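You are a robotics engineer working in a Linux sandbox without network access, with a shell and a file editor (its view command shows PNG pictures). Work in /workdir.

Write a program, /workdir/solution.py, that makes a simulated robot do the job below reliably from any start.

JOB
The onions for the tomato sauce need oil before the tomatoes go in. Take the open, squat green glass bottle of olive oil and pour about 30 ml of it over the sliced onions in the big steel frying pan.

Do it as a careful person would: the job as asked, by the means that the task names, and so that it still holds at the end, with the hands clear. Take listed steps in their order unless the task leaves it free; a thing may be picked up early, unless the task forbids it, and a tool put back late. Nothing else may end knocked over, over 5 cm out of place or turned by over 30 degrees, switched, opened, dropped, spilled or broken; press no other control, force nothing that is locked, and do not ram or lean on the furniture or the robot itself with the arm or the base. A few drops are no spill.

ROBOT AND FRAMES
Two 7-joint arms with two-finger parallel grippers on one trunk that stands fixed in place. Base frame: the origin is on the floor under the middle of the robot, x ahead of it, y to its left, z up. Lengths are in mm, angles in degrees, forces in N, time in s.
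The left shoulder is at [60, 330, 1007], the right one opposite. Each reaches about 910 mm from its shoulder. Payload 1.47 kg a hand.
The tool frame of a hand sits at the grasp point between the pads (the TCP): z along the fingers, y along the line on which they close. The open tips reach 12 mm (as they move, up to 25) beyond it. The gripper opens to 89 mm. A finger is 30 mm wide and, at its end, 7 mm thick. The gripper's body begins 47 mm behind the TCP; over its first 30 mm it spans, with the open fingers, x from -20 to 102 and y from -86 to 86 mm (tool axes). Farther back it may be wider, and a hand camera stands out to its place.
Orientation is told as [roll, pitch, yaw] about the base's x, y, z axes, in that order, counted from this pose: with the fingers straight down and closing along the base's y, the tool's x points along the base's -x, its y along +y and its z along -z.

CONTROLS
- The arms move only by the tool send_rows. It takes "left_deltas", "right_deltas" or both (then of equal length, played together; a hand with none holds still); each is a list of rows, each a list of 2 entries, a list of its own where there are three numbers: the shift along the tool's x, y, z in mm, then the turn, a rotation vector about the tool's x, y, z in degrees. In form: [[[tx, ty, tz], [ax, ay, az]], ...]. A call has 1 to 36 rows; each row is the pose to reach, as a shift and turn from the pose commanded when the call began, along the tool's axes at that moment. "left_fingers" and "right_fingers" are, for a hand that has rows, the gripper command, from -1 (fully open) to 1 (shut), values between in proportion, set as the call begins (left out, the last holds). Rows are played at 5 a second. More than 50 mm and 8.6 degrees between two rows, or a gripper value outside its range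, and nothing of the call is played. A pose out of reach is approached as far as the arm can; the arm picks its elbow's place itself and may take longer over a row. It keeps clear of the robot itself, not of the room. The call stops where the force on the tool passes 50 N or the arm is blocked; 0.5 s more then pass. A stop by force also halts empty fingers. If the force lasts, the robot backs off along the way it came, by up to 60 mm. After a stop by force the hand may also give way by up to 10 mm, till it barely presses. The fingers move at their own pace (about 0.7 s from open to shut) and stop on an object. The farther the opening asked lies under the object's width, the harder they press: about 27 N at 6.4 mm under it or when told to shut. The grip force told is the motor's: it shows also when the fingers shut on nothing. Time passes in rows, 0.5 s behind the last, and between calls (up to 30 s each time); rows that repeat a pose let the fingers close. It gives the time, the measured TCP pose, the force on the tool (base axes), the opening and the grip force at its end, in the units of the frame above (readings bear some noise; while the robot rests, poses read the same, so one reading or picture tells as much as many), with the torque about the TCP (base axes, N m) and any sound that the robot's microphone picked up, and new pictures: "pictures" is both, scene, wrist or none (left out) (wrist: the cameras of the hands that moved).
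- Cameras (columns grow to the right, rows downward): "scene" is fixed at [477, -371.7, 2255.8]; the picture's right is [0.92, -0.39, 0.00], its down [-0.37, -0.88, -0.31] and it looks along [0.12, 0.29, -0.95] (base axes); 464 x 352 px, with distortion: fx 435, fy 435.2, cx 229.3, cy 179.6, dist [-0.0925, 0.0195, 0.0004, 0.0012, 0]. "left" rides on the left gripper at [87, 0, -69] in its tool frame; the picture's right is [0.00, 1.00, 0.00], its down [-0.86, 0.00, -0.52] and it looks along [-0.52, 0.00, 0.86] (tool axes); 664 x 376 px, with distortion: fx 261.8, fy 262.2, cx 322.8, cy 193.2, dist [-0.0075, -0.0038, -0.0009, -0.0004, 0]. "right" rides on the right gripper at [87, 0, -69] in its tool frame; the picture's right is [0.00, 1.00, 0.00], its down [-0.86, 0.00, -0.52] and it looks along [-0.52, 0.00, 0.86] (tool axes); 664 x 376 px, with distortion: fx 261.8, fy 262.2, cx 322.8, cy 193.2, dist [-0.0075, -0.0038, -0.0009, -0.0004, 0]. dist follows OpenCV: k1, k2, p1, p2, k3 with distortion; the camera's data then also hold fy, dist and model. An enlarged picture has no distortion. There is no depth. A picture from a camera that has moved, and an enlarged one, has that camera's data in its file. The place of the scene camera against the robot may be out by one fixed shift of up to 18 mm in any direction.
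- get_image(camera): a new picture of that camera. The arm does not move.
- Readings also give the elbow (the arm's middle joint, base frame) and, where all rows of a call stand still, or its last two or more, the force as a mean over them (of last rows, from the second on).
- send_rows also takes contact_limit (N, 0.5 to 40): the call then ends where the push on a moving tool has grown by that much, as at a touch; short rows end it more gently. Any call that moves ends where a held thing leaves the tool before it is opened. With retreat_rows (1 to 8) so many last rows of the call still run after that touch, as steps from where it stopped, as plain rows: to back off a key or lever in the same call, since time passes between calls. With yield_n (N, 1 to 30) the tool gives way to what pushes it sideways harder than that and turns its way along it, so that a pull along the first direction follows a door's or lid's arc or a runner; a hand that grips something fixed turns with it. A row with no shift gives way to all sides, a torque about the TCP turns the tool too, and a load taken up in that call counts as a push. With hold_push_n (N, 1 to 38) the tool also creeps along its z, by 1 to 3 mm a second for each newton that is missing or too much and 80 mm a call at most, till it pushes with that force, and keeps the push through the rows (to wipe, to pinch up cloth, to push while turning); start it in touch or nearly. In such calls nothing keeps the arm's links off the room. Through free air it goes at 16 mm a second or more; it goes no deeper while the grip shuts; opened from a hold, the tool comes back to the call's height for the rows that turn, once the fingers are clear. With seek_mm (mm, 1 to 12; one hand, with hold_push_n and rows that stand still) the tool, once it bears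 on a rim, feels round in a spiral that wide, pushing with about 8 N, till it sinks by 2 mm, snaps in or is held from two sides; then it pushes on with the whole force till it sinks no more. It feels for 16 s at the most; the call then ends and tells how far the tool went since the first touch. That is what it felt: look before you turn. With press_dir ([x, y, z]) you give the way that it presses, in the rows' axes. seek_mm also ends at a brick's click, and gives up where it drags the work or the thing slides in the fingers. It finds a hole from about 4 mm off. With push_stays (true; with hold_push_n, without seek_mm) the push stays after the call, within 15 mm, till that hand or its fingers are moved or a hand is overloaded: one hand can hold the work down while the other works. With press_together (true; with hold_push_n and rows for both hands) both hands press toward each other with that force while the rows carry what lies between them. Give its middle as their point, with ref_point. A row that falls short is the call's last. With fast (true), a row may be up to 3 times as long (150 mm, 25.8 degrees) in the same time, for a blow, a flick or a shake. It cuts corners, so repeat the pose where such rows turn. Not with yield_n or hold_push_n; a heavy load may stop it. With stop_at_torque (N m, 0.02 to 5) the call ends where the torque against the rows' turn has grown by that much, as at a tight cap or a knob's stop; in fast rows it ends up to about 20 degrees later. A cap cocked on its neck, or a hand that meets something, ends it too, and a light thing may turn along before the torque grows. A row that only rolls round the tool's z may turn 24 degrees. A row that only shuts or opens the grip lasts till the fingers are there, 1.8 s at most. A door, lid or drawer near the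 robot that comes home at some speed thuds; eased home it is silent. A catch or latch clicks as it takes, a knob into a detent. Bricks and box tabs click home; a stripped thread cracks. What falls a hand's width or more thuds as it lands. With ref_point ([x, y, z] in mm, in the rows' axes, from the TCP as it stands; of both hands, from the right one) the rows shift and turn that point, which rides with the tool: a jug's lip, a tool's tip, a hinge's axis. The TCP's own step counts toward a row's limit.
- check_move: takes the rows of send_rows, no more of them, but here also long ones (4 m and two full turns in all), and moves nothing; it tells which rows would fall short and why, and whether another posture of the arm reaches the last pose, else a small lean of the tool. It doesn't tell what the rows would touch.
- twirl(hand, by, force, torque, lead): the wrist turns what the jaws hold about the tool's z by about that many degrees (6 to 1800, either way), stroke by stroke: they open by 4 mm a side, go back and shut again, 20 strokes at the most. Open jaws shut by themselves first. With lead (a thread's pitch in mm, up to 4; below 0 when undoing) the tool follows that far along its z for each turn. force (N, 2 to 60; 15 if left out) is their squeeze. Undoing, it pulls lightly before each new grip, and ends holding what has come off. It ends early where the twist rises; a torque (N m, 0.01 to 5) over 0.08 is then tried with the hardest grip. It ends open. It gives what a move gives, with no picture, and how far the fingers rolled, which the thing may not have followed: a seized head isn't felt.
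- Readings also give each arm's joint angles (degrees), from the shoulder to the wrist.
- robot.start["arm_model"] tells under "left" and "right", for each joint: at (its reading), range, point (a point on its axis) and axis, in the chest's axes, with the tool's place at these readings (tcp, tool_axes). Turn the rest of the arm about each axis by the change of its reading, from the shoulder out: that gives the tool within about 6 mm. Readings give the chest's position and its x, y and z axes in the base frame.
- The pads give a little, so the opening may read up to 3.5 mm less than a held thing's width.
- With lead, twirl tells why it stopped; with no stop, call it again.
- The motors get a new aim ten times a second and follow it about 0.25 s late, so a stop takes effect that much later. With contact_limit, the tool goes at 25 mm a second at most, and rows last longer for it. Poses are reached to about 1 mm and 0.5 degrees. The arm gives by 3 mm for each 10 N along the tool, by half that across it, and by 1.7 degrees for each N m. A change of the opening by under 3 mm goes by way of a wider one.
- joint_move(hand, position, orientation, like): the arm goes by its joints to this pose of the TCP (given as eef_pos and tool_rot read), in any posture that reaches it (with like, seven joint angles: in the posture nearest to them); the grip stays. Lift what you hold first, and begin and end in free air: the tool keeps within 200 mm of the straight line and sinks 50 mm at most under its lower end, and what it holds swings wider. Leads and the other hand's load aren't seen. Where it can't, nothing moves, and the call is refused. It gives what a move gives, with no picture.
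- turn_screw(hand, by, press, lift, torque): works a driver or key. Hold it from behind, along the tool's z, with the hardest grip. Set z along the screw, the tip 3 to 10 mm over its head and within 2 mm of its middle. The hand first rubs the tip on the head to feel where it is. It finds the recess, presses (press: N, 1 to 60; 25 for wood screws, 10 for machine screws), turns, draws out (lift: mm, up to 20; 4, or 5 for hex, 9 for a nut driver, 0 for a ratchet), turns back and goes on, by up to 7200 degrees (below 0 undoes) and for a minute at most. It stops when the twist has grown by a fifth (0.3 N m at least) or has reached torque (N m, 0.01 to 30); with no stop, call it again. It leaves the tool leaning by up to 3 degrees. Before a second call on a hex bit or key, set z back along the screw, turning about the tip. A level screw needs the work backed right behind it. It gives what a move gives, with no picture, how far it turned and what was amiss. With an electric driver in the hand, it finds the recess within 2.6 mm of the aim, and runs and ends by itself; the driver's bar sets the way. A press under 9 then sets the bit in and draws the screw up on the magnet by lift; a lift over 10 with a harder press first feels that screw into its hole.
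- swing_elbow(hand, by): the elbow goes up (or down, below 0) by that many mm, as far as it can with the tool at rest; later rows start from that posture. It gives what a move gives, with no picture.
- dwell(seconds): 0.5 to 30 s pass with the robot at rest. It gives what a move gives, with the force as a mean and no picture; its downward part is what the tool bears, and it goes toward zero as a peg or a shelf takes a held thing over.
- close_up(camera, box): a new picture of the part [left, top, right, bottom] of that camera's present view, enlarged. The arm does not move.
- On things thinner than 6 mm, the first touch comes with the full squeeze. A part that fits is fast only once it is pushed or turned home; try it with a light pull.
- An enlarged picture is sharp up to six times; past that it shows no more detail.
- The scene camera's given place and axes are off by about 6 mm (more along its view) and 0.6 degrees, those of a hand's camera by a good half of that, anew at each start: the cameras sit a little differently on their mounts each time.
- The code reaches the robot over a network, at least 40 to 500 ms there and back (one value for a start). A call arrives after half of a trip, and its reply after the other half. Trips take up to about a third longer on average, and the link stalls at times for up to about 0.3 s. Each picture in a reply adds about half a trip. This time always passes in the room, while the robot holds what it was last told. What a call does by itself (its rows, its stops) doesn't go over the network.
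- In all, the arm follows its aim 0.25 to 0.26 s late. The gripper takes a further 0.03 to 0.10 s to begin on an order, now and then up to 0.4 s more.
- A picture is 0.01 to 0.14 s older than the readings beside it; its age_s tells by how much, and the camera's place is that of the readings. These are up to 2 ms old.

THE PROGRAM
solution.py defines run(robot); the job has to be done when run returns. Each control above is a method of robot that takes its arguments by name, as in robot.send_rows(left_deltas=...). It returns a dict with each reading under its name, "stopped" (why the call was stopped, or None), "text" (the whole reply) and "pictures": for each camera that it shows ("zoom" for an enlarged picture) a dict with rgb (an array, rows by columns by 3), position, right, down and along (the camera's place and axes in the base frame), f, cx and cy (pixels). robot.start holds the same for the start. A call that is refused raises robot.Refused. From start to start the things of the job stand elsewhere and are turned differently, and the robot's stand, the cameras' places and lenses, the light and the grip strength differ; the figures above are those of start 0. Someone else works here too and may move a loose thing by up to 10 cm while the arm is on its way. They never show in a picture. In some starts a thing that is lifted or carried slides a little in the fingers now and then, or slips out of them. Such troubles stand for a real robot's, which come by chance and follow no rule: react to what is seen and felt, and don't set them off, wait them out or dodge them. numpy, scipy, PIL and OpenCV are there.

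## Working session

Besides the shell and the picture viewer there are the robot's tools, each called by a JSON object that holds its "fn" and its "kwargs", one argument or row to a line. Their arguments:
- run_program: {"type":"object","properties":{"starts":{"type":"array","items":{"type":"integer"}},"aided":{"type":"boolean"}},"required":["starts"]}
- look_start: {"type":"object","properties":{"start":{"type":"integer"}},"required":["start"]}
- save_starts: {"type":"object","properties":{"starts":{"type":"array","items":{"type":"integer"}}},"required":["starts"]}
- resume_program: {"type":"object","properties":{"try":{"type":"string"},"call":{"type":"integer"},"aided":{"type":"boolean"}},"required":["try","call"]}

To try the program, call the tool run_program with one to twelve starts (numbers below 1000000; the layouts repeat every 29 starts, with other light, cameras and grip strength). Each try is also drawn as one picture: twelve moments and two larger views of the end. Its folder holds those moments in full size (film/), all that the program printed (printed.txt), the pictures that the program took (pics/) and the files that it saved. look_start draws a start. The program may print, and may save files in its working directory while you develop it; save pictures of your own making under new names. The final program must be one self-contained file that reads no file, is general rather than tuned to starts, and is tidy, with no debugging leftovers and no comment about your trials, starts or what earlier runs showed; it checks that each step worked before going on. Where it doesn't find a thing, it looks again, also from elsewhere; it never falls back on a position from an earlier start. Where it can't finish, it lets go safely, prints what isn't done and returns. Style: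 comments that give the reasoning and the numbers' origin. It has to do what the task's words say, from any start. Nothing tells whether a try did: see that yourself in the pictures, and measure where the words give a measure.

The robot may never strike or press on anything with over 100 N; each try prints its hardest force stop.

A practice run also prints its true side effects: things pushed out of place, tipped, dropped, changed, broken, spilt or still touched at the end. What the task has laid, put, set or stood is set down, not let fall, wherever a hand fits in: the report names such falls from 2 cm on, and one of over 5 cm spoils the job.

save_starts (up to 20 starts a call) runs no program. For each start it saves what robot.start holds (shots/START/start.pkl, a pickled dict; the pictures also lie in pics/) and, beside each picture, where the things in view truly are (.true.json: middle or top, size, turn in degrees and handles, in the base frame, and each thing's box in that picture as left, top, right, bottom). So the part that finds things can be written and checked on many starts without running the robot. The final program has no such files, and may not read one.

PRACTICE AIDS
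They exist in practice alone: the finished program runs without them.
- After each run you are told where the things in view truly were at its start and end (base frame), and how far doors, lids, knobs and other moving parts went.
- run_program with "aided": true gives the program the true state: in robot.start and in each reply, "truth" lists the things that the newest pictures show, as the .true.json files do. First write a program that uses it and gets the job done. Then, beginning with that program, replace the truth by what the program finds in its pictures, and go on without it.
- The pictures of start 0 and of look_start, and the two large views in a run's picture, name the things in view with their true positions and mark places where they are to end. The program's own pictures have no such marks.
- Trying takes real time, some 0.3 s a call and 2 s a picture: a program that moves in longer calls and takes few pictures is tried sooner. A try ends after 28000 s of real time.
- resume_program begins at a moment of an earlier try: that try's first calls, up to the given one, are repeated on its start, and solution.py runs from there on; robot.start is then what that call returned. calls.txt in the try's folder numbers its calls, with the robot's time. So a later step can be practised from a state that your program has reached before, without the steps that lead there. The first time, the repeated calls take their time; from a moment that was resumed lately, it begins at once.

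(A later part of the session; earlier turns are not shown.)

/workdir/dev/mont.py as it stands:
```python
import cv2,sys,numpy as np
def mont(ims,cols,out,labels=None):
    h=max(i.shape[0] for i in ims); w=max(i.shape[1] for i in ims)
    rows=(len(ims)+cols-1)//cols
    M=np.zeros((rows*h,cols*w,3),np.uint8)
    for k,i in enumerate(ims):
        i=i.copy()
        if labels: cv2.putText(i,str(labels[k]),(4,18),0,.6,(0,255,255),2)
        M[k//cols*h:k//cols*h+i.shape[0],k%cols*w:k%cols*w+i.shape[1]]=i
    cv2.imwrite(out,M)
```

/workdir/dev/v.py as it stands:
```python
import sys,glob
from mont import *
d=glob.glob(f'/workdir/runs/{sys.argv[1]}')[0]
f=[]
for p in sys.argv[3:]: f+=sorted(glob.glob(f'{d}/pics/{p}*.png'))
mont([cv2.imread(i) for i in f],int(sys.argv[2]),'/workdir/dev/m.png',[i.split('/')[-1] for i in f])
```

```bash
cd /workdir/runs; cat > ../dev/lg <<'E'
#!/bin/bash
grep -E 'forces|STOP|sound' /workdir/runs/$1/log.txt | sed -E 's/ [RL]\[[^]]*\]//g; s/ [^ ]*\/([^ \/]*\/[^ \/]*) t/ \1 t/; s/\/forces//; s/ T[0-9.]+//g' | cut -d'|' -f1
E
chmod +x ../dev/lg; grep -A1 -E '^(77|78|79|81) ' 012_start2/log.txt; sed -n '76,82p' 012_start2/calls.txt | cut -c1-300; bash ../dev/lg 012_start30 | awk 'NR<25&&NR%3==0 || NR>=25' | sed -E 's/ e\[[^]]*\]//g' | cut -c1-125
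```

```text
77 pour/_t/tilt_to/carry/tighten t217.4 w35.5 R[593.5,164.0,1197.4] F[11.8,-5.8,-0.3] T0.18 L[460.7,270.3,1167.3] F[-11.4,6.1,-5.0] T0.42 cmd77.0 tilt77 rel[-3.1,0.5,-70.9] | qr[-10,27,65,91,67,9,-14] ql[37,-32,-4,128,-51,73,10] g27.5
78 ur/_t/tilt_to/carry/tighten/forces t218.5 w35.5 R[593.6,164.0,1197.4] F[11.5,-6.1,-0.5] T0.19 e[12,-11,2] L[460.7,270.2,1167.3] F[-11.3,6.2,-2.1] T0.46 e[-4,4,-0] W2.57 ml0.0 cmd77.0 tilt77 rel[-3.2,0.5,-71.0] | qr[-10,27,65,91,67,9,-14] ql[37,-32,-4,128,-51,73,10] g28.5
79 put_bac/_t tNone
80 put_bac/_t tNone
81 put_bac/_t/tilt_to/carry t219.9 w35.5 R[595.5,162.4,1197.8] F[2.0,-1.0,-6.1] T0.45 L[461.3,271.5,1170.1] F[-2.4,1.6,-2.3] T0.07 cmd57.8 tilt74 rel[-2.7,-0.7,-70.8] | qr[-9,26,63,91,64,10,-12] ql[37,-33,-4,128,-51,72,10] g28.2
   STOP stopped in row 3 (left hand): the held thing left the tool; the commanded pose is now the measured one
76 216.3 s dwell
77 217.4 s send_rows
78 218.5 s dwell
79 218.6 s get_image
80 218.7 s get_image
81 219.9 s send_rows
82 221.0 s dwell
43 load t95.8 w34.6 F[0.1,-0.1,-8.5] F[-0.1,-0.3,0.1] W8.35 ml0.0 cmd0.0 tilt0 rel[-3.3,-0.4,-75.5] 
48 tighten t104.4 w34.6 F[1.5,0.4,-1.8] F[-1.4,-0.4,-6.6] W8.48 ml0.0 cmd0.0 tilt1 rel[-3.6,-0.3,-75.7] 
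54 tighten t111.5 w34.6 F[1.7,-0.2,4.2] F[-1.9,0.3,-12.6] W8.34 ml0.0 cmd0.0 tilt1 rel[-4.3,0.0,-75.8] 
60 tighten t124.6 w34.6 F[2.0,1.0,2.8] F[-1.8,-0.7,-11.8] W8.98 ml0.0 cmd0.0 tilt0 rel[-3.7,0.3,-75.9] 
66 tighten t131.6 w34.6 F[1.8,1.5,5.0] F[-2.0,-1.7,-13.2] W8.15 ml0.0 cmd0.0 tilt1 rel[-4.1,0.6,-74.8] 
75 tighten t146.0 w34.6 F[5.1,-1.0,4.5] F[-4.6,1.1,-13.1] W8.62 ml0.0 cmd35.0 tilt35 rel[-3.7,-0.4,-75.1] 
81 tighten t154.6 w34.6 F[6.5,-2.9,3.0] F[-6.8,2.7,-11.2] W8.21 ml0.0 cmd52.5 tilt53 rel[-4.0,0.2,-75.2] 
87 tighten t163.2 w34.6 F[9.3,-4.7,0.8] F[-9.4,4.2,-9.4] W8.60 ml0.0 cmd70.0 tilt70 rel[-4.4,0.2,-75.8] 
89 tighten t165.6 w34.6 F[9.4,-4.6,0.9] F[-9.3,4.7,-9.5] W8.61 ml0.0 cmd70.0 tilt70 rel[-4.4,0.2,-75.8] 
91 tighten t168.0 w34.6 F[10.4,-4.7,1.1] F[-10.7,4.8,-9.9] W8.72 ml0.0 cmd70.0 tilt70 rel[-3.7,-0.0,-75.3] 
92 load t198.6 w34.6 F[10.4,-5.0,1.4] F[-10.3,5.0,-9.8] W8.44 ml0.0 cmd70.0 tilt70 rel[-3.5,-0.0,-75.2] 
93 load t229.2 w34.6 F[10.3,-5.2,1.2] F[-10.3,5.2,-9.8] W8.51 ml0.0 cmd70.0 tilt70 rel[-3.3,0.1,-75.2] 
94 load t259.9 w34.6 F[10.3,-5.3,1.2] F[-10.3,5.3,-9.7] W8.50 ml0.0 cmd70.0 tilt70 rel[-3.3,0.2,-75.2] 
96 tighten t262.8 w34.6 F[10.2,-5.5,-0.6] F[-10.2,6.1,-8.0] W8.58 ml0.0 cmd77.0 tilt77 rel[-3.7,0.4,-74.4] 
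98 tighten t265.2 w34.6 F[10.9,-6.1,-0.3] F[-10.8,6.1,-8.2] W8.48 ml0.0 cmd77.0 tilt77 rel[-4.0,0.2,-75.8] 
99 load t271.0 w34.6 F[10.9,-6.2,-0.2] F[-10.9,6.2,-8.3] W8.45 ml0.0 cmd77.0 tilt77 rel[-4.0,0.2,-75.8] 
101 tighten t273.3 w34.6 F[10.2,-5.7,-0.3] F[-10.2,5.6,-8.2] W8.57 ml3.7 cmd77.7 tilt78 rel[-3.3,0.4,-74.7] 
103 tighten t275.7 w34.6 F[11.1,-6.3,-0.8] F[-10.6,6.1,-7.7] W8.53 ml3.7 cmd77.7 tilt78 rel[-2.9,0.7,-74.9] 
105 tighten t278.1 w34.6 F[11.2,-6.7,-0.2] F[-11.1,6.5,-8.3] W8.51 ml3.7 cmd77.7 tilt78 rel[-3.4,0.4,-74.6] 
106 load t283.7 w34.6 F[11.2,-6.5,-0.2] F[-11.1,6.7,-8.3] W8.49 ml3.7 cmd77.7 tilt78 rel[-3.4,0.5,-74.6] 
108 tighten t286.0 w34.6 F[11.0,-6.9,-0.5] F[-11.1,6.7,-7.8] W8.21 ml-0.7 cmd78.4 tilt79 rel[-3.5,0.3,-75.0] 
109 load t291.6 w34.6 F[11.3,-6.6,-0.6] F[-11.3,6.7,-8.0] W8.56 ml-0.7 cmd78.4 tilt79 rel[-3.7,0.3,-75.0] 
111 tighten t293.9 w34.6 F[10.7,-6.3,-1.3] F[-11.1,6.2,-7.2] W8.51 ml-8.6 cmd79.1 tilt79 rel[-4.4,0.7,-75.1] 
112 load t299.6 w34.6 F[10.8,-6.4,-1.1] F[-10.7,6.4,-7.3] W8.49 ml-8.6 cmd79.1 tilt79 rel[-4.4,0.7,-75.1] 
114 tighten t301.9 w34.6 F[10.9,-6.4,-1.4] F[-10.7,6.3,-7.0] W8.47 ml-0.7 cmd79.8 tilt80 rel[-3.7,0.4,-75.2] 
116 tighten t304.3 w34.6 F[10.8,-6.5,-1.5] F[-10.6,6.2,-7.3] W8.81 ml-0.7 cmd79.8 tilt80 rel[-3.7,0.4,-75.2] 
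118 tighten t306.7 w34.6 F[11.1,-6.7,-1.1] F[-11.7,6.8,-7.1] W8.22 ml-0.7 cmd79.8 tilt80 rel[-3.6,0.5,-74.9] 
119 load t312.3 w34.6 F[11.3,-6.7,-1.2] F[-11.3,6.7,-7.1] W8.32 ml-0.7 cmd79.8 tilt80 rel[-3.8,0.4,-74.9] 
120 load t318.0 w34.6 F[11.3,-6.8,-1.3] F[-11.4,6.6,-7.2] W8.47 ml18.3 cmd79.8 tilt80 rel[-3.8,0.4,-74.9] 
122 tighten t320.3 w34.6 F[12.1,-6.5,-1.5] F[-12.2,6.2,-7.0] W8.51 ml9.9 cmd80.5 tilt81 rel[-4.5,0.8,-75.0] 
123 load t326.0 w34.6 F[11.9,-6.4,-1.5] F[-11.9,6.4,-7.1] W8.59 ml9.9 cmd80.5 tilt81 rel[-4.5,0.9,-75.0] 
125 tighten t328.3 w34.6 F[11.9,-7.3,-1.1] F[-12.0,7.1,-7.2] W8.30 ml-11.9 cmd81.2 tilt82 rel[-5.2,0.0,-74.6] 
126 load t333.9 w34.6 F[12.0,-7.2,-1.2] F[-11.9,7.3,-7.2] W8.46 ml-11.9 cmd81.2 tilt82 rel[-5.3,0.0,-74.6] 
128 tighten t336.3 w34.6 F[12.1,-6.4,-1.9] F[-12.3,6.2,-6.6] W8.55 ml2.6 cmd81.9 tilt82 rel[-5.2,0.8,-75.1] 
129 load t341.9 w34.6 F[12.1,-6.6,-1.9] F[-12.0,6.5,-6.5] W8.40 ml2.6 cmd81.9 tilt82 rel[-5.2,0.9,-75.1] 
130 load t347.5 w34.6 F[12.1,-6.6,-2.0] F[-11.9,6.6,-6.5] W8.54 ml9.3 cmd81.9 tilt82 rel[-5.2,0.9,-75.1] 
132 tighten t349.9 w34.6 F[12.7,-7.1,-2.0] F[-12.8,6.8,-6.4] W8.36 ml1.5 cmd82.6 tilt83 rel[-4.9,0.4,-75.1] 
133 load t355.5 w34.6 F[12.6,-7.0,-1.9] F[-12.9,6.9,-6.3] W8.26 ml1.5 cmd82.6 tilt83 rel[-4.9,0.4,-75.1] 
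134 load t361.1 w34.6 F[12.6,-7.0,-2.0] F[-12.8,7.1,-6.3] W8.27 ml25.0 cmd82.6 tilt83 rel[-4.9,0.4,-75.1] 
135 load t366.8 w34.6 F[12.7,-7.0,-2.0] F[-12.7,6.9,-6.2] W8.21 ml24.5 cmd82.6 tilt83 rel[-4.9,0.4,-75.1] 
136 load t372.4 w34.6 F[12.7,-7.1,-2.0] F[-12.8,7.0,-6.4] W8.41 ml26.5 cmd82.6 tilt83 rel[-4.8,0.4,-75.0] 
137 load t378.0 w34.6 F[12.6,-7.0,-2.0] F[-12.6,7.1,-6.3] W8.29 ml21.9 cmd82.6 tilt83 rel[-4.8,0.4,-75.0] 
138 load t383.6 w34.6 F[12.7,-7.1,-2.0] F[-12.7,7.0,-6.4] W8.40 ml21.9 cmd82.6 tilt83 rel[-4.8,0.4,-75.0] 
140 tighten t385.9 w34.6 F[12.3,-7.0,-1.9] F[-12.4,6.7,-6.5] W8.43 ml19.8 cmd83.1 tilt84 rel[-5.2,0.8,-74.8] 
141 load t391.6 w34.6 F[12.2,-6.9,-1.9] F[-12.3,6.9,-6.3] W8.19 ml19.8 cmd83.1 tilt84 rel[-5.2,0.8,-74.8] 
142 load t397.2 w34.6 F[12.3,-6.9,-1.9] F[-12.3,6.8,-6.4] W8.28 ml32.9 cmd83.1 tilt84 rel[-5.2,0.8,-74.7] 
143 load t402.8 w34.6 F[12.3,-6.9,-1.9] F[-12.3,6.8,-6.4] W8.29 ml27.8 cmd83.1 tilt84 rel[-5.2,0.8,-74.7] 
144 load t408.4 w34.6 F[12.3,-6.8,-1.8] F[-12.4,6.9,-6.3] W8.16 ml25.8 cmd83.1 tilt84 rel[-5.2,0.8,-74.7] 
145 load t414.1 w34.6 F[12.2,-7.0,-1.9] F[-12.2,6.8,-6.4] W8.27 ml28.4 cmd83.1 tilt84 rel[-5.2,0.8,-74.7] 
146 load t419.7 w34.6 F[12.3,-7.0,-1.9] F[-12.3,6.9,-6.2] W8.12 ml27.5 cmd83.1 tilt84 rel[-5.2,0.8,-74.7] 
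147 load t425.3 w34.6 F[12.2,-6.8,-1.9] F[-12.2,6.9,-6.4] W8.31 ml29.7 cmd83.1 tilt84 rel[-5.2,0.8,-74.7] 
148 load t430.9 w34.6 F[12.2,-6.9,-1.9] F[-12.1,6.9,-6.3] W8.22 ml28.2 cmd83.1 tilt84 rel[-5.2,0.8,-74.7] 
149 load t436.6 w34.6 F[12.1,-7.0,-1.9] F[-12.2,7.0,-6.3] W8.17 ml28.4 cmd83.1 tilt84 rel[-5.2,0.8,-74.7] 
150 load t442.2 w34.6 F[12.2,-6.9,-1.9] F[-12.2,6.8,-6.3] W8.16 ml29.1 cmd83.1 tilt84 rel[-5.2,0.8,-74.7] 
151 load t447.8 w34.6 F[12.3,-6.8,-1.9] F[-12.2,6.9,-6.4] W8.32 ml29.8 cmd83.1 tilt84 rel[-5.2,0.8,-74.7] 
152 load t453.4 w34.6 F[12.1,-6.9,-1.8] F[-12.2,7.0,-6.3] W8.08 ml28.8 cmd83.1 tilt84 rel[-5.2,0.8,-74.7] 
153 load t459.1 w34.6 F[12.1,-6.9,-2.0] F[-12.2,7.1,-6.2] W8.25 ml30.2 cmd83.1 tilt84 rel[-5.2,0.8,-74.7] 
154 load t464.7 w34.6 F[12.2,-6.7,-1.9] F[-12.2,6.9,-6.2] W8.17 ml29.8 cmd83.1 tilt84 rel[-5.2,0.9,-74.7] 
155 load t470.3 w34.6 F[12.1,-6.9,-1.9] F[-12.1,6.9,-6.3] W8.21 ml30.2 cmd83.1 tilt84 rel[-5.2,0.9,-74.7] 
156 load t475.9 w34.6 F[12.2,-7.0,-2.0] F[-12.2,6.7,-6.4] W8.39 ml30.2 cmd83.1 tilt84 rel[-5.2,0.9,-74.7] 
157 load t481.5 w34.6 F[12.3,-7.0,-1.9] F[-12.2,6.9,-6.3] W8.17 ml29.0 cmd83.1 tilt84 rel[-5.2,0.9,-74.7] 
158 load t487.1 w34.6 F[12.2,-6.9,-1.9] F[-12.2,7.1,-6.3] W8.15 ml29.4 cmd83.1 tilt84 rel[-5.2,0.9,-74.7] 
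162 tighten t491.8 w35.1 F[9.9,-5.5,1.3] F[-10.3,5.5,-9.6] W8.35 ml29.8 cmd62.3 tilt62 rel[-3.4,0.4,-70.8] 
164 tighten t496.2 w35.5 F[9.8,-4.0,5.7] F[-9.6,4.1,-13.8] W8.12 ml29.8 cmd41.5 tilt42 rel[-3.6,-0.4,-70.2] 
166 tighten t500.6 w35.5 F[7.6,-3.9,9.3] F[-7.8,4.0,-17.1] W7.71 ml29.8 cmd20.8 tilt21 rel[-3.8,0.2,-69.9] 
168 tighten t502.9 w35.5 F[7.3,-3.6,8.3] F[-7.2,3.8,-16.2] W7.92 ml29.8 cmd20.8 tilt21 rel[-3.7,-0.0,-69.9] 
170 tighten t507.2 w35.5 F[3.6,0.2,8.8] F[-3.7,-0.1,-17.6] W8.81 ml29.8 cmd0.0 tilt1 rel[-3.6,0.8,-70.3] 
174 tighten t520.4 w35.5 F[2.3,-3.9,8.7] F[-2.0,4.2,-17.1] W8.31 ml29.8 cmd0.0 tilt0 rel[-4.2,-0.5,-69.8] 
   STOP stopped in row 13 (right hand): the force on the tool changed by as much as was asked; the commanded pose now lies on
181 load t536.8 w35.5 F[-0.9,0.2,-4.1] F[-0.2,-0.3,0.0] W4.06 ml29.8 cmd0.0 tilt0 rel[-3.2,-0.1,-69.9] 
```

View /workdir/runs/012_start30/film.png

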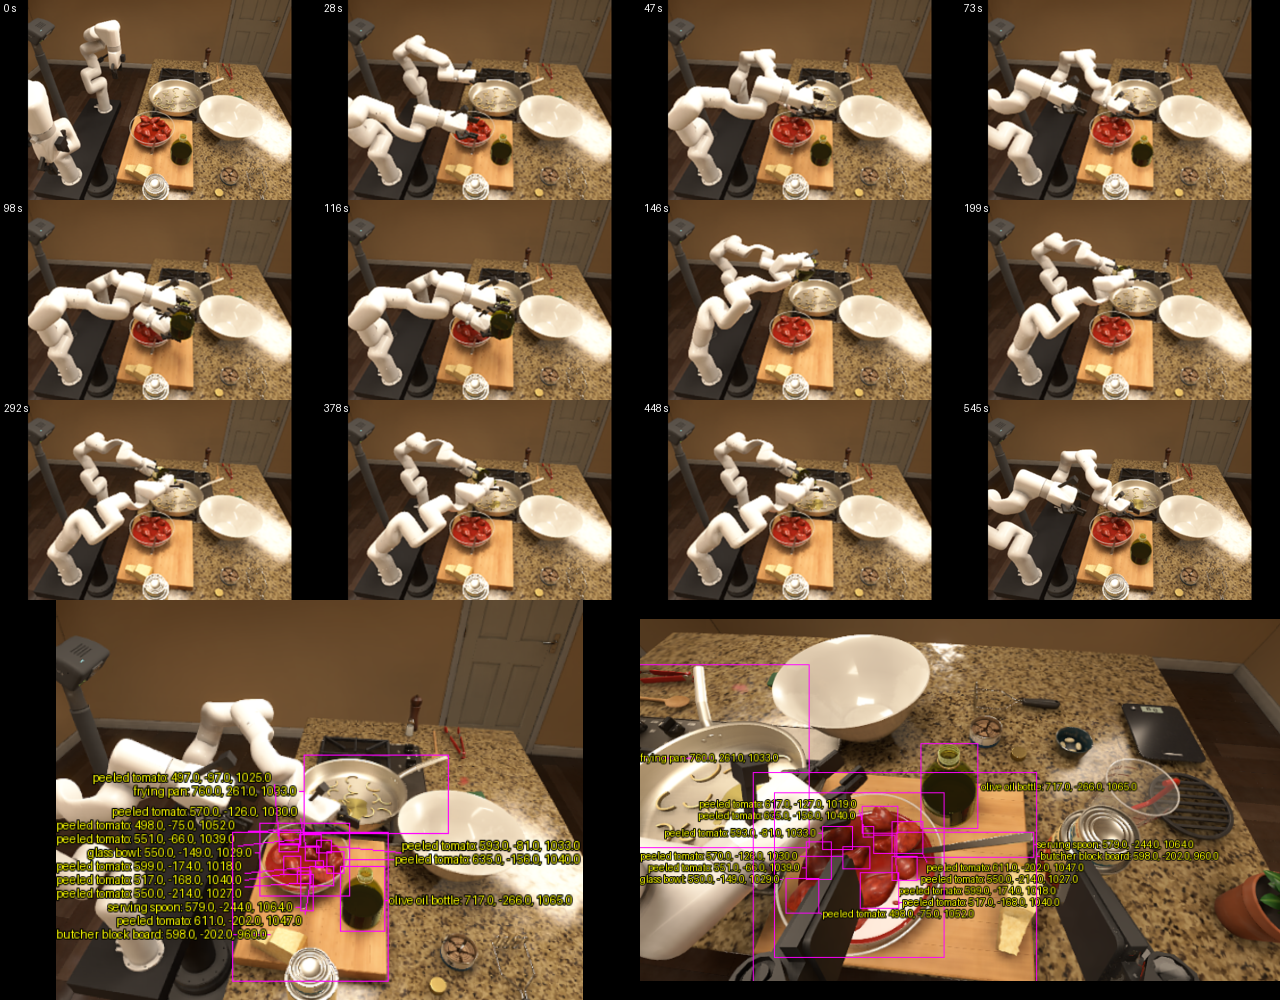

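```bash
cd /workdir/runs; sed -n '6,46p' 012_start30/log.txt | sed -E 's/ L\[[^]]*\] F\[[^]]*\] T[0-9.]*//; s/ cmd0.0//' | cut -d'|' -f1; tail -9 012_start30/log.txt | cut -d'|' -f1; cd ../dev; python v.py 012_start30 3 009 01 02 03
```

```text
6 ready_l t16.8 w88.6 R[265.4,-540.3,1259.7] F[0.1,0.4,0.1] T0.02 tilt0 rel[221.9,511.6,60.6] 
7 ready_l/move t19.6 w88.6 R[265.4,-540.3,1259.7] F[0.2,0.1,0.2] T0.06 tilt0 rel[221.9,511.6,60.6] 
8 pick_up/locate_/survey/move t23.6 w88.6 R[457.8,-295.7,1342.9] F[0.2,0.4,-0.1] T0.04 tilt0 rel[293.4,5.0,-235.2] 
9 pick_up/locate_/survey/look tNone
10 pick_up/reach_f/move t27.8 w88.6 R[585.6,-279.6,1201.3] F[0.1,-0.1,0.2] T0.03 tilt0 rel[127.5,-1.5,-134.0] 
11 pick_up/reach_f/look tNone
12 pick_up/reach_f/move t30.8 w88.6 R[692.7,-268.2,1194.0] F[0.3,-0.1,0.2] T0.04 tilt0 rel[19.8,-2.6,-126.9] 
13 pick_up/reach_f/look tNone
14 pick_up/reach_f t35.4 w88.6 R[713.9,-267.5,1137.3] F[-0.1,0.2,0.3] T0.04 tilt0 rel[-1.5,-1.1,-70.2] 
15 pick_up/reach_f/fingers t37.6 w35.6 R[713.6,-268.5,1137.8] F[-0.2,-1.6,0.3] T0.05 tilt0 rel[-1.2,-0.2,-70.7] 
16 pick_up/move t40.4 w35.6 R[713.7,-268.4,1137.8] F[-0.2,-2.8,1.1] T0.04 tilt0 rel[-1.2,-0.2,-70.7] 
17 pick_up t42.9 w0.1 R[714.9,-266.9,1275.6] F[0.1,-1.0,-0.3] T0.06 tilt0 rel[-4.0,-8.0,-208.5] 
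   STOP stopped in row 10 (right hand): the held thing left the tool; the commanded pose is now the measured one
18 pick_up/let_go/fingers t45.3 w88.8 R[714.6,-266.3,1274.4] F[0.1,-0.1,-0.0] T0.02 tilt0 rel[-2.6,-8.6,-207.3] 
19 pick_up/let_go/move t47.0 w88.8 R[694.8,-268.9,1345.0] F[0.1,-0.1,0.0] T0.02 tilt0 rel[17.5,-8.1,-277.9] 
20 pick_up/locate_/survey/move t49.6 w88.8 R[458.5,-297.4,1341.8] F[0.2,-0.1,0.1] T0.00 tilt0 rel[290.9,1.2,-235.8] 
21 pick_up/locate_/survey/look tNone
22 pick_up/reach_f/move t53.0 w88.8 R[586.3,-285.3,1198.3] F[0.3,0.1,0.1] T0.04 tilt0 rel[127.0,-0.8,-130.8] 
23 pick_up/reach_f/look tNone
24 pick_up/reach_f/move t55.8 w88.8 R[691.9,-277.3,1192.5] F[0.1,0.3,0.1] T0.04 tilt0 rel[21.1,0.7,-125.4] 
25 pick_up/reach_f/look tNone
26 pick_up/reach_f t60.5 w88.8 R[708.9,-275.8,1137.5] F[0.1,0.0,-0.0] T0.02 tilt0 rel[4.0,0.9,-70.4] 
27 pick_up/reach_f/fingers t62.9 w35.5 R[708.6,-275.0,1139.1] F[-0.1,1.2,1.5] T0.20 tilt0 rel[3.8,-0.2,-72.0] 
28 pick_up/move t64.2 w35.5 R[708.6,-275.1,1139.1] F[0.2,1.4,2.8] T0.22 tilt0 rel[3.8,-0.1,-72.0] 
29 pick_up t66.7 w0.0 R[711.9,-274.8,1263.8] F[0.2,0.1,0.7] T0.06 tilt0 rel[5.0,-2.4,-196.8] 
   STOP stopped in row 9 (right hand): the held thing left the tool; the commanded pose is now the measured one
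30 pick_up/let_go/fingers t69.2 w88.7 R[712.8,-274.9,1260.5] F[-0.0,0.1,0.0] T0.04 tilt0 rel[5.1,-2.2,-193.4] 
31 pick_up/let_go/move t70.8 w88.7 R[694.7,-278.5,1333.5] F[-0.1,0.1,0.1] T0.05 tilt0 rel[23.7,-0.3,-266.3] 
32 pick_up/locate_/survey/move t73.4 w88.7 R[461.6,-295.8,1340.9] F[-0.1,0.0,0.1] T0.03 tilt0 rel[293.2,-2.1,-233.6] 
33 pick_up/locate_/survey/look tNone
34 pick_up/reach_f/move t76.9 w88.7 R[593.7,-287.0,1198.7] F[0.1,0.1,0.1] T0.07 tilt0 rel[124.8,0.0,-131.0] 
35 pick_up/reach_f/look tNone
36 pick_up/reach_f/move t80.0 w88.7 R[701.6,-278.3,1190.2] F[0.1,0.1,-0.1] T0.04 tilt0 rel[16.5,0.4,-123.0] 
37 pick_up/reach_f/look tNone
38 pick_up/reach_f t84.8 w88.7 R[721.5,-278.4,1135.0] F[0.0,0.3,0.0] T0.03 tilt0 rel[-3.6,2.3,-67.9] 
39 pick_up/reach_f/fingers t87.2 w35.4 R[721.7,-276.7,1136.6] F[-0.1,1.8,1.2] T0.37 tilt0 rel[-3.0,0.2,-69.5] 
40 pick_up/move t88.5 w35.4 R[721.7,-276.7,1136.6] F[-0.0,2.7,1.8] T0.35 tilt0 rel[-2.9,0.2,-69.5] 
41 pick_up t92.8 w34.6 R[720.5,-277.3,1335.9] F[0.0,-0.1,-8.4] T0.06 tilt0 rel[-3.6,-0.1,-75.8] 
42 pick_up t94.7 w34.6 R[705.1,-264.2,1335.7] F[0.0,-0.0,-8.4] T0.04 tilt0 rel[-3.2,-0.2,-75.6] 
43 pick_up/support/load/forces t95.8 w34.6 R[705.2,-264.0,1335.6] F[0.1,-0.1,-8.5] T0.03 e[1,-0,-3] e[1,-2,-0] W8.35 ml0.0 tilt0 rel[-3.3,-0.4,-75.5] 
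44 pick_up/support/move t98.2 w34.6 R[705.2,-264.1,1335.7] F[0.2,0.0,-8.7] T0.02 tilt0 rel[-3.3,-0.3,-75.6] 
178 put_bac/move t528.9 w35.5 R[714.2,-268.0,1337.0] F[0.0,-0.1,-8.0] T0.03 L[660.8,-106.6,1144.9] F[0.0,-0.2,-0.0] T0.04 cmd0.0 tilt0 rel[-3.7,-0.4,-69.9] 
179 put_bac/move t532.4 w35.5 R[714.1,-267.3,1156.2] F[0.1,0.1,-8.2] T0.03 L[660.8,-106.6,1144.9] F[-0.3,-0.3,-0.3] T0.02 cmd0.0 tilt0 rel[-3.6,-0.1,-70.1] 
180 put_bac t535.6 w35.5 R[714.5,-266.4,1137.0] F[-0.7,0.4,-3.6] T0.05 L[660.6,-106.5,1145.0] F[-0.3,0.0,-0.2] T0.05 cmd0.0 tilt0 rel[-3.2,-0.0,-70.0] 
   STOP stopped in row 13 (right hand): the force on the tool changed by as much as was asked; the commanded pose now lies on the row's line, as far along as the tool got
181 put_bac/load/forces t536.8 w35.5 R[714.6,-266.4,1137.0] F[-0.9,0.2,-4.1] T0.05 e[0,0,0] L[660.6,-106.6,1145.0] F[-0.2,-0.3,0.0] T0.06 e[0,-0,-1] W4.06 ml29.8 cmd0.0 tilt0 rel[-3.2,-0.1,-69.9] 
182 put_bac/let_go/fingers t540.2 w88.9 R[714.8,-266.5,1136.0] F[0.0,0.0,-0.4] T0.04 L[660.6,-106.5,1145.0] F[0.0,-0.0,0.0] T0.02 cmd0.0 tilt0 rel[-3.3,0.1,-68.9] 
183 put_bac/let_go/move t541.8 w88.9 R[695.9,-268.9,1207.9] F[-0.2,0.2,-0.2] T0.03 L[660.5,-106.6,1145.0] F[-0.1,0.3,-0.1] T0.02 cmd0.0 tilt0 rel[15.4,0.2,-140.9] 
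184 check_b/locate_/survey/move t544.9 w88.9 R[459.7,-297.1,1342.2] F[-0.1,-0.2,0.3] T0.02 L[660.5,-106.5,1145.0] F[-0.1,-0.1,-0.1] T0.03 cmd0.0 tilt0 rel[289.9,7.7,-235.9] 
185 check_b/locate_/survey/look tNone
```

View /workdir/dev/m.png

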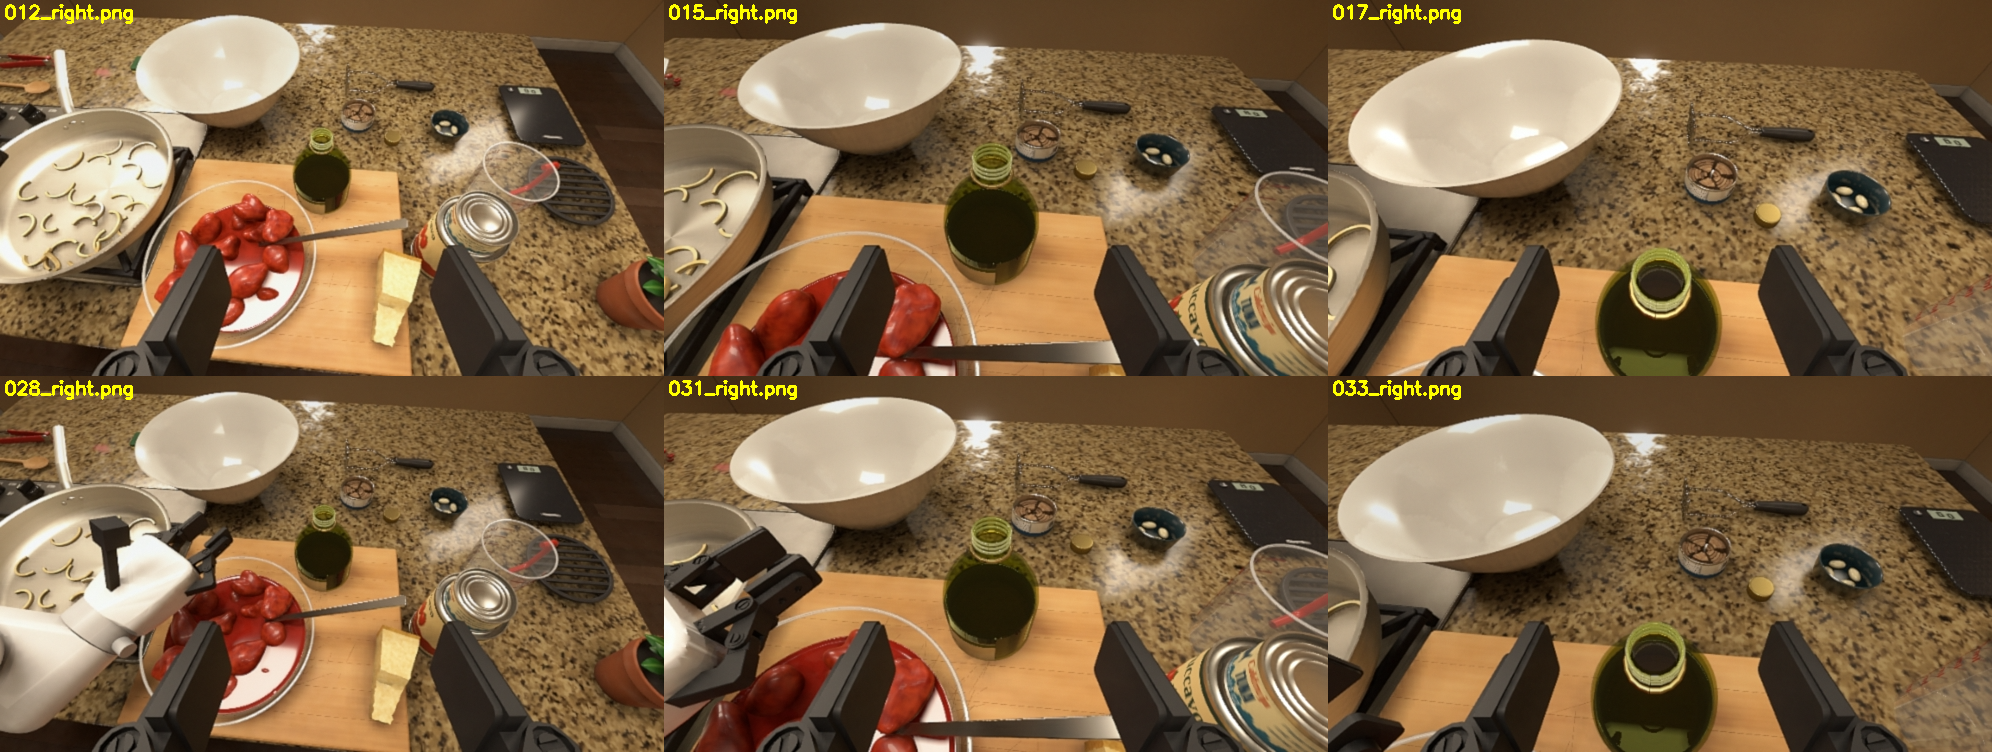

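```bash
cd /workdir/dev; cat > steps.py <<'E'
import re,sys,numpy as np
for d in sys.argv[1:]:
    G={}
    for l in open(f'/workdir/runs/{d}/log.txt'):
        if 'pour' in l and '/forces' in l and 'tighten' not in l:
            R=np.array(eval(re.search(r' R(\[.*?\])',l)[1]));L=np.array(eval(re.search(r' L(\[.*?\])',l)[1]));v=R-L
            G.setdefault(float(re.search(r'cmd([\d.]+)',l)[1]),[]).append((np.degrees(np.arccos(v[2]/np.linalg.norm(v))),float(re.search(r' W([-\d.]+)',l)[1])))
    w0=np.mean(list(G.values())[0],0)[1]
    print(d,round(w0,3),' '.join(f'{k}({np.mean(v,0)[0]-k:+.1f}):{(w0-np.mean(v,0)[1])/.00893:.0f}x{len(v)}' for k,v in G.items()))
E
python steps.py 012_start30; ls ../runs/012_start30/pics/*.png | xargs -n1 basename | tr '\n' ' '
```

```text
012_start30 8.483 70.0(+3.1):0x3 77.0(+3.1):4x1 77.7(+3.2):-1x1 78.4(+3.3):-9x1 79.1(+3.2):-1x1 79.8(+3.1):10x2 80.5(+3.3):-12x1 81.2(+3.5):3x1 81.9(+3.3):1x2 82.6(+3.3):20x6 83.1(+3.5):30x18
000_left.png 000_right.png 000_scene.png 004_left.png 012_right.png 015_right.png 017_right.png 028_right.png 031_right.png 033_right.png 044_right.png 046_right.png 049_right.png 089_right.png 092_left.png 196_right.png 197_scene.png 209_left.png 223_right.png 
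```

```bash
cd /workdir/dev; python v.py 012_start30 2 092 209 196 197
```

```text
(no output)
```

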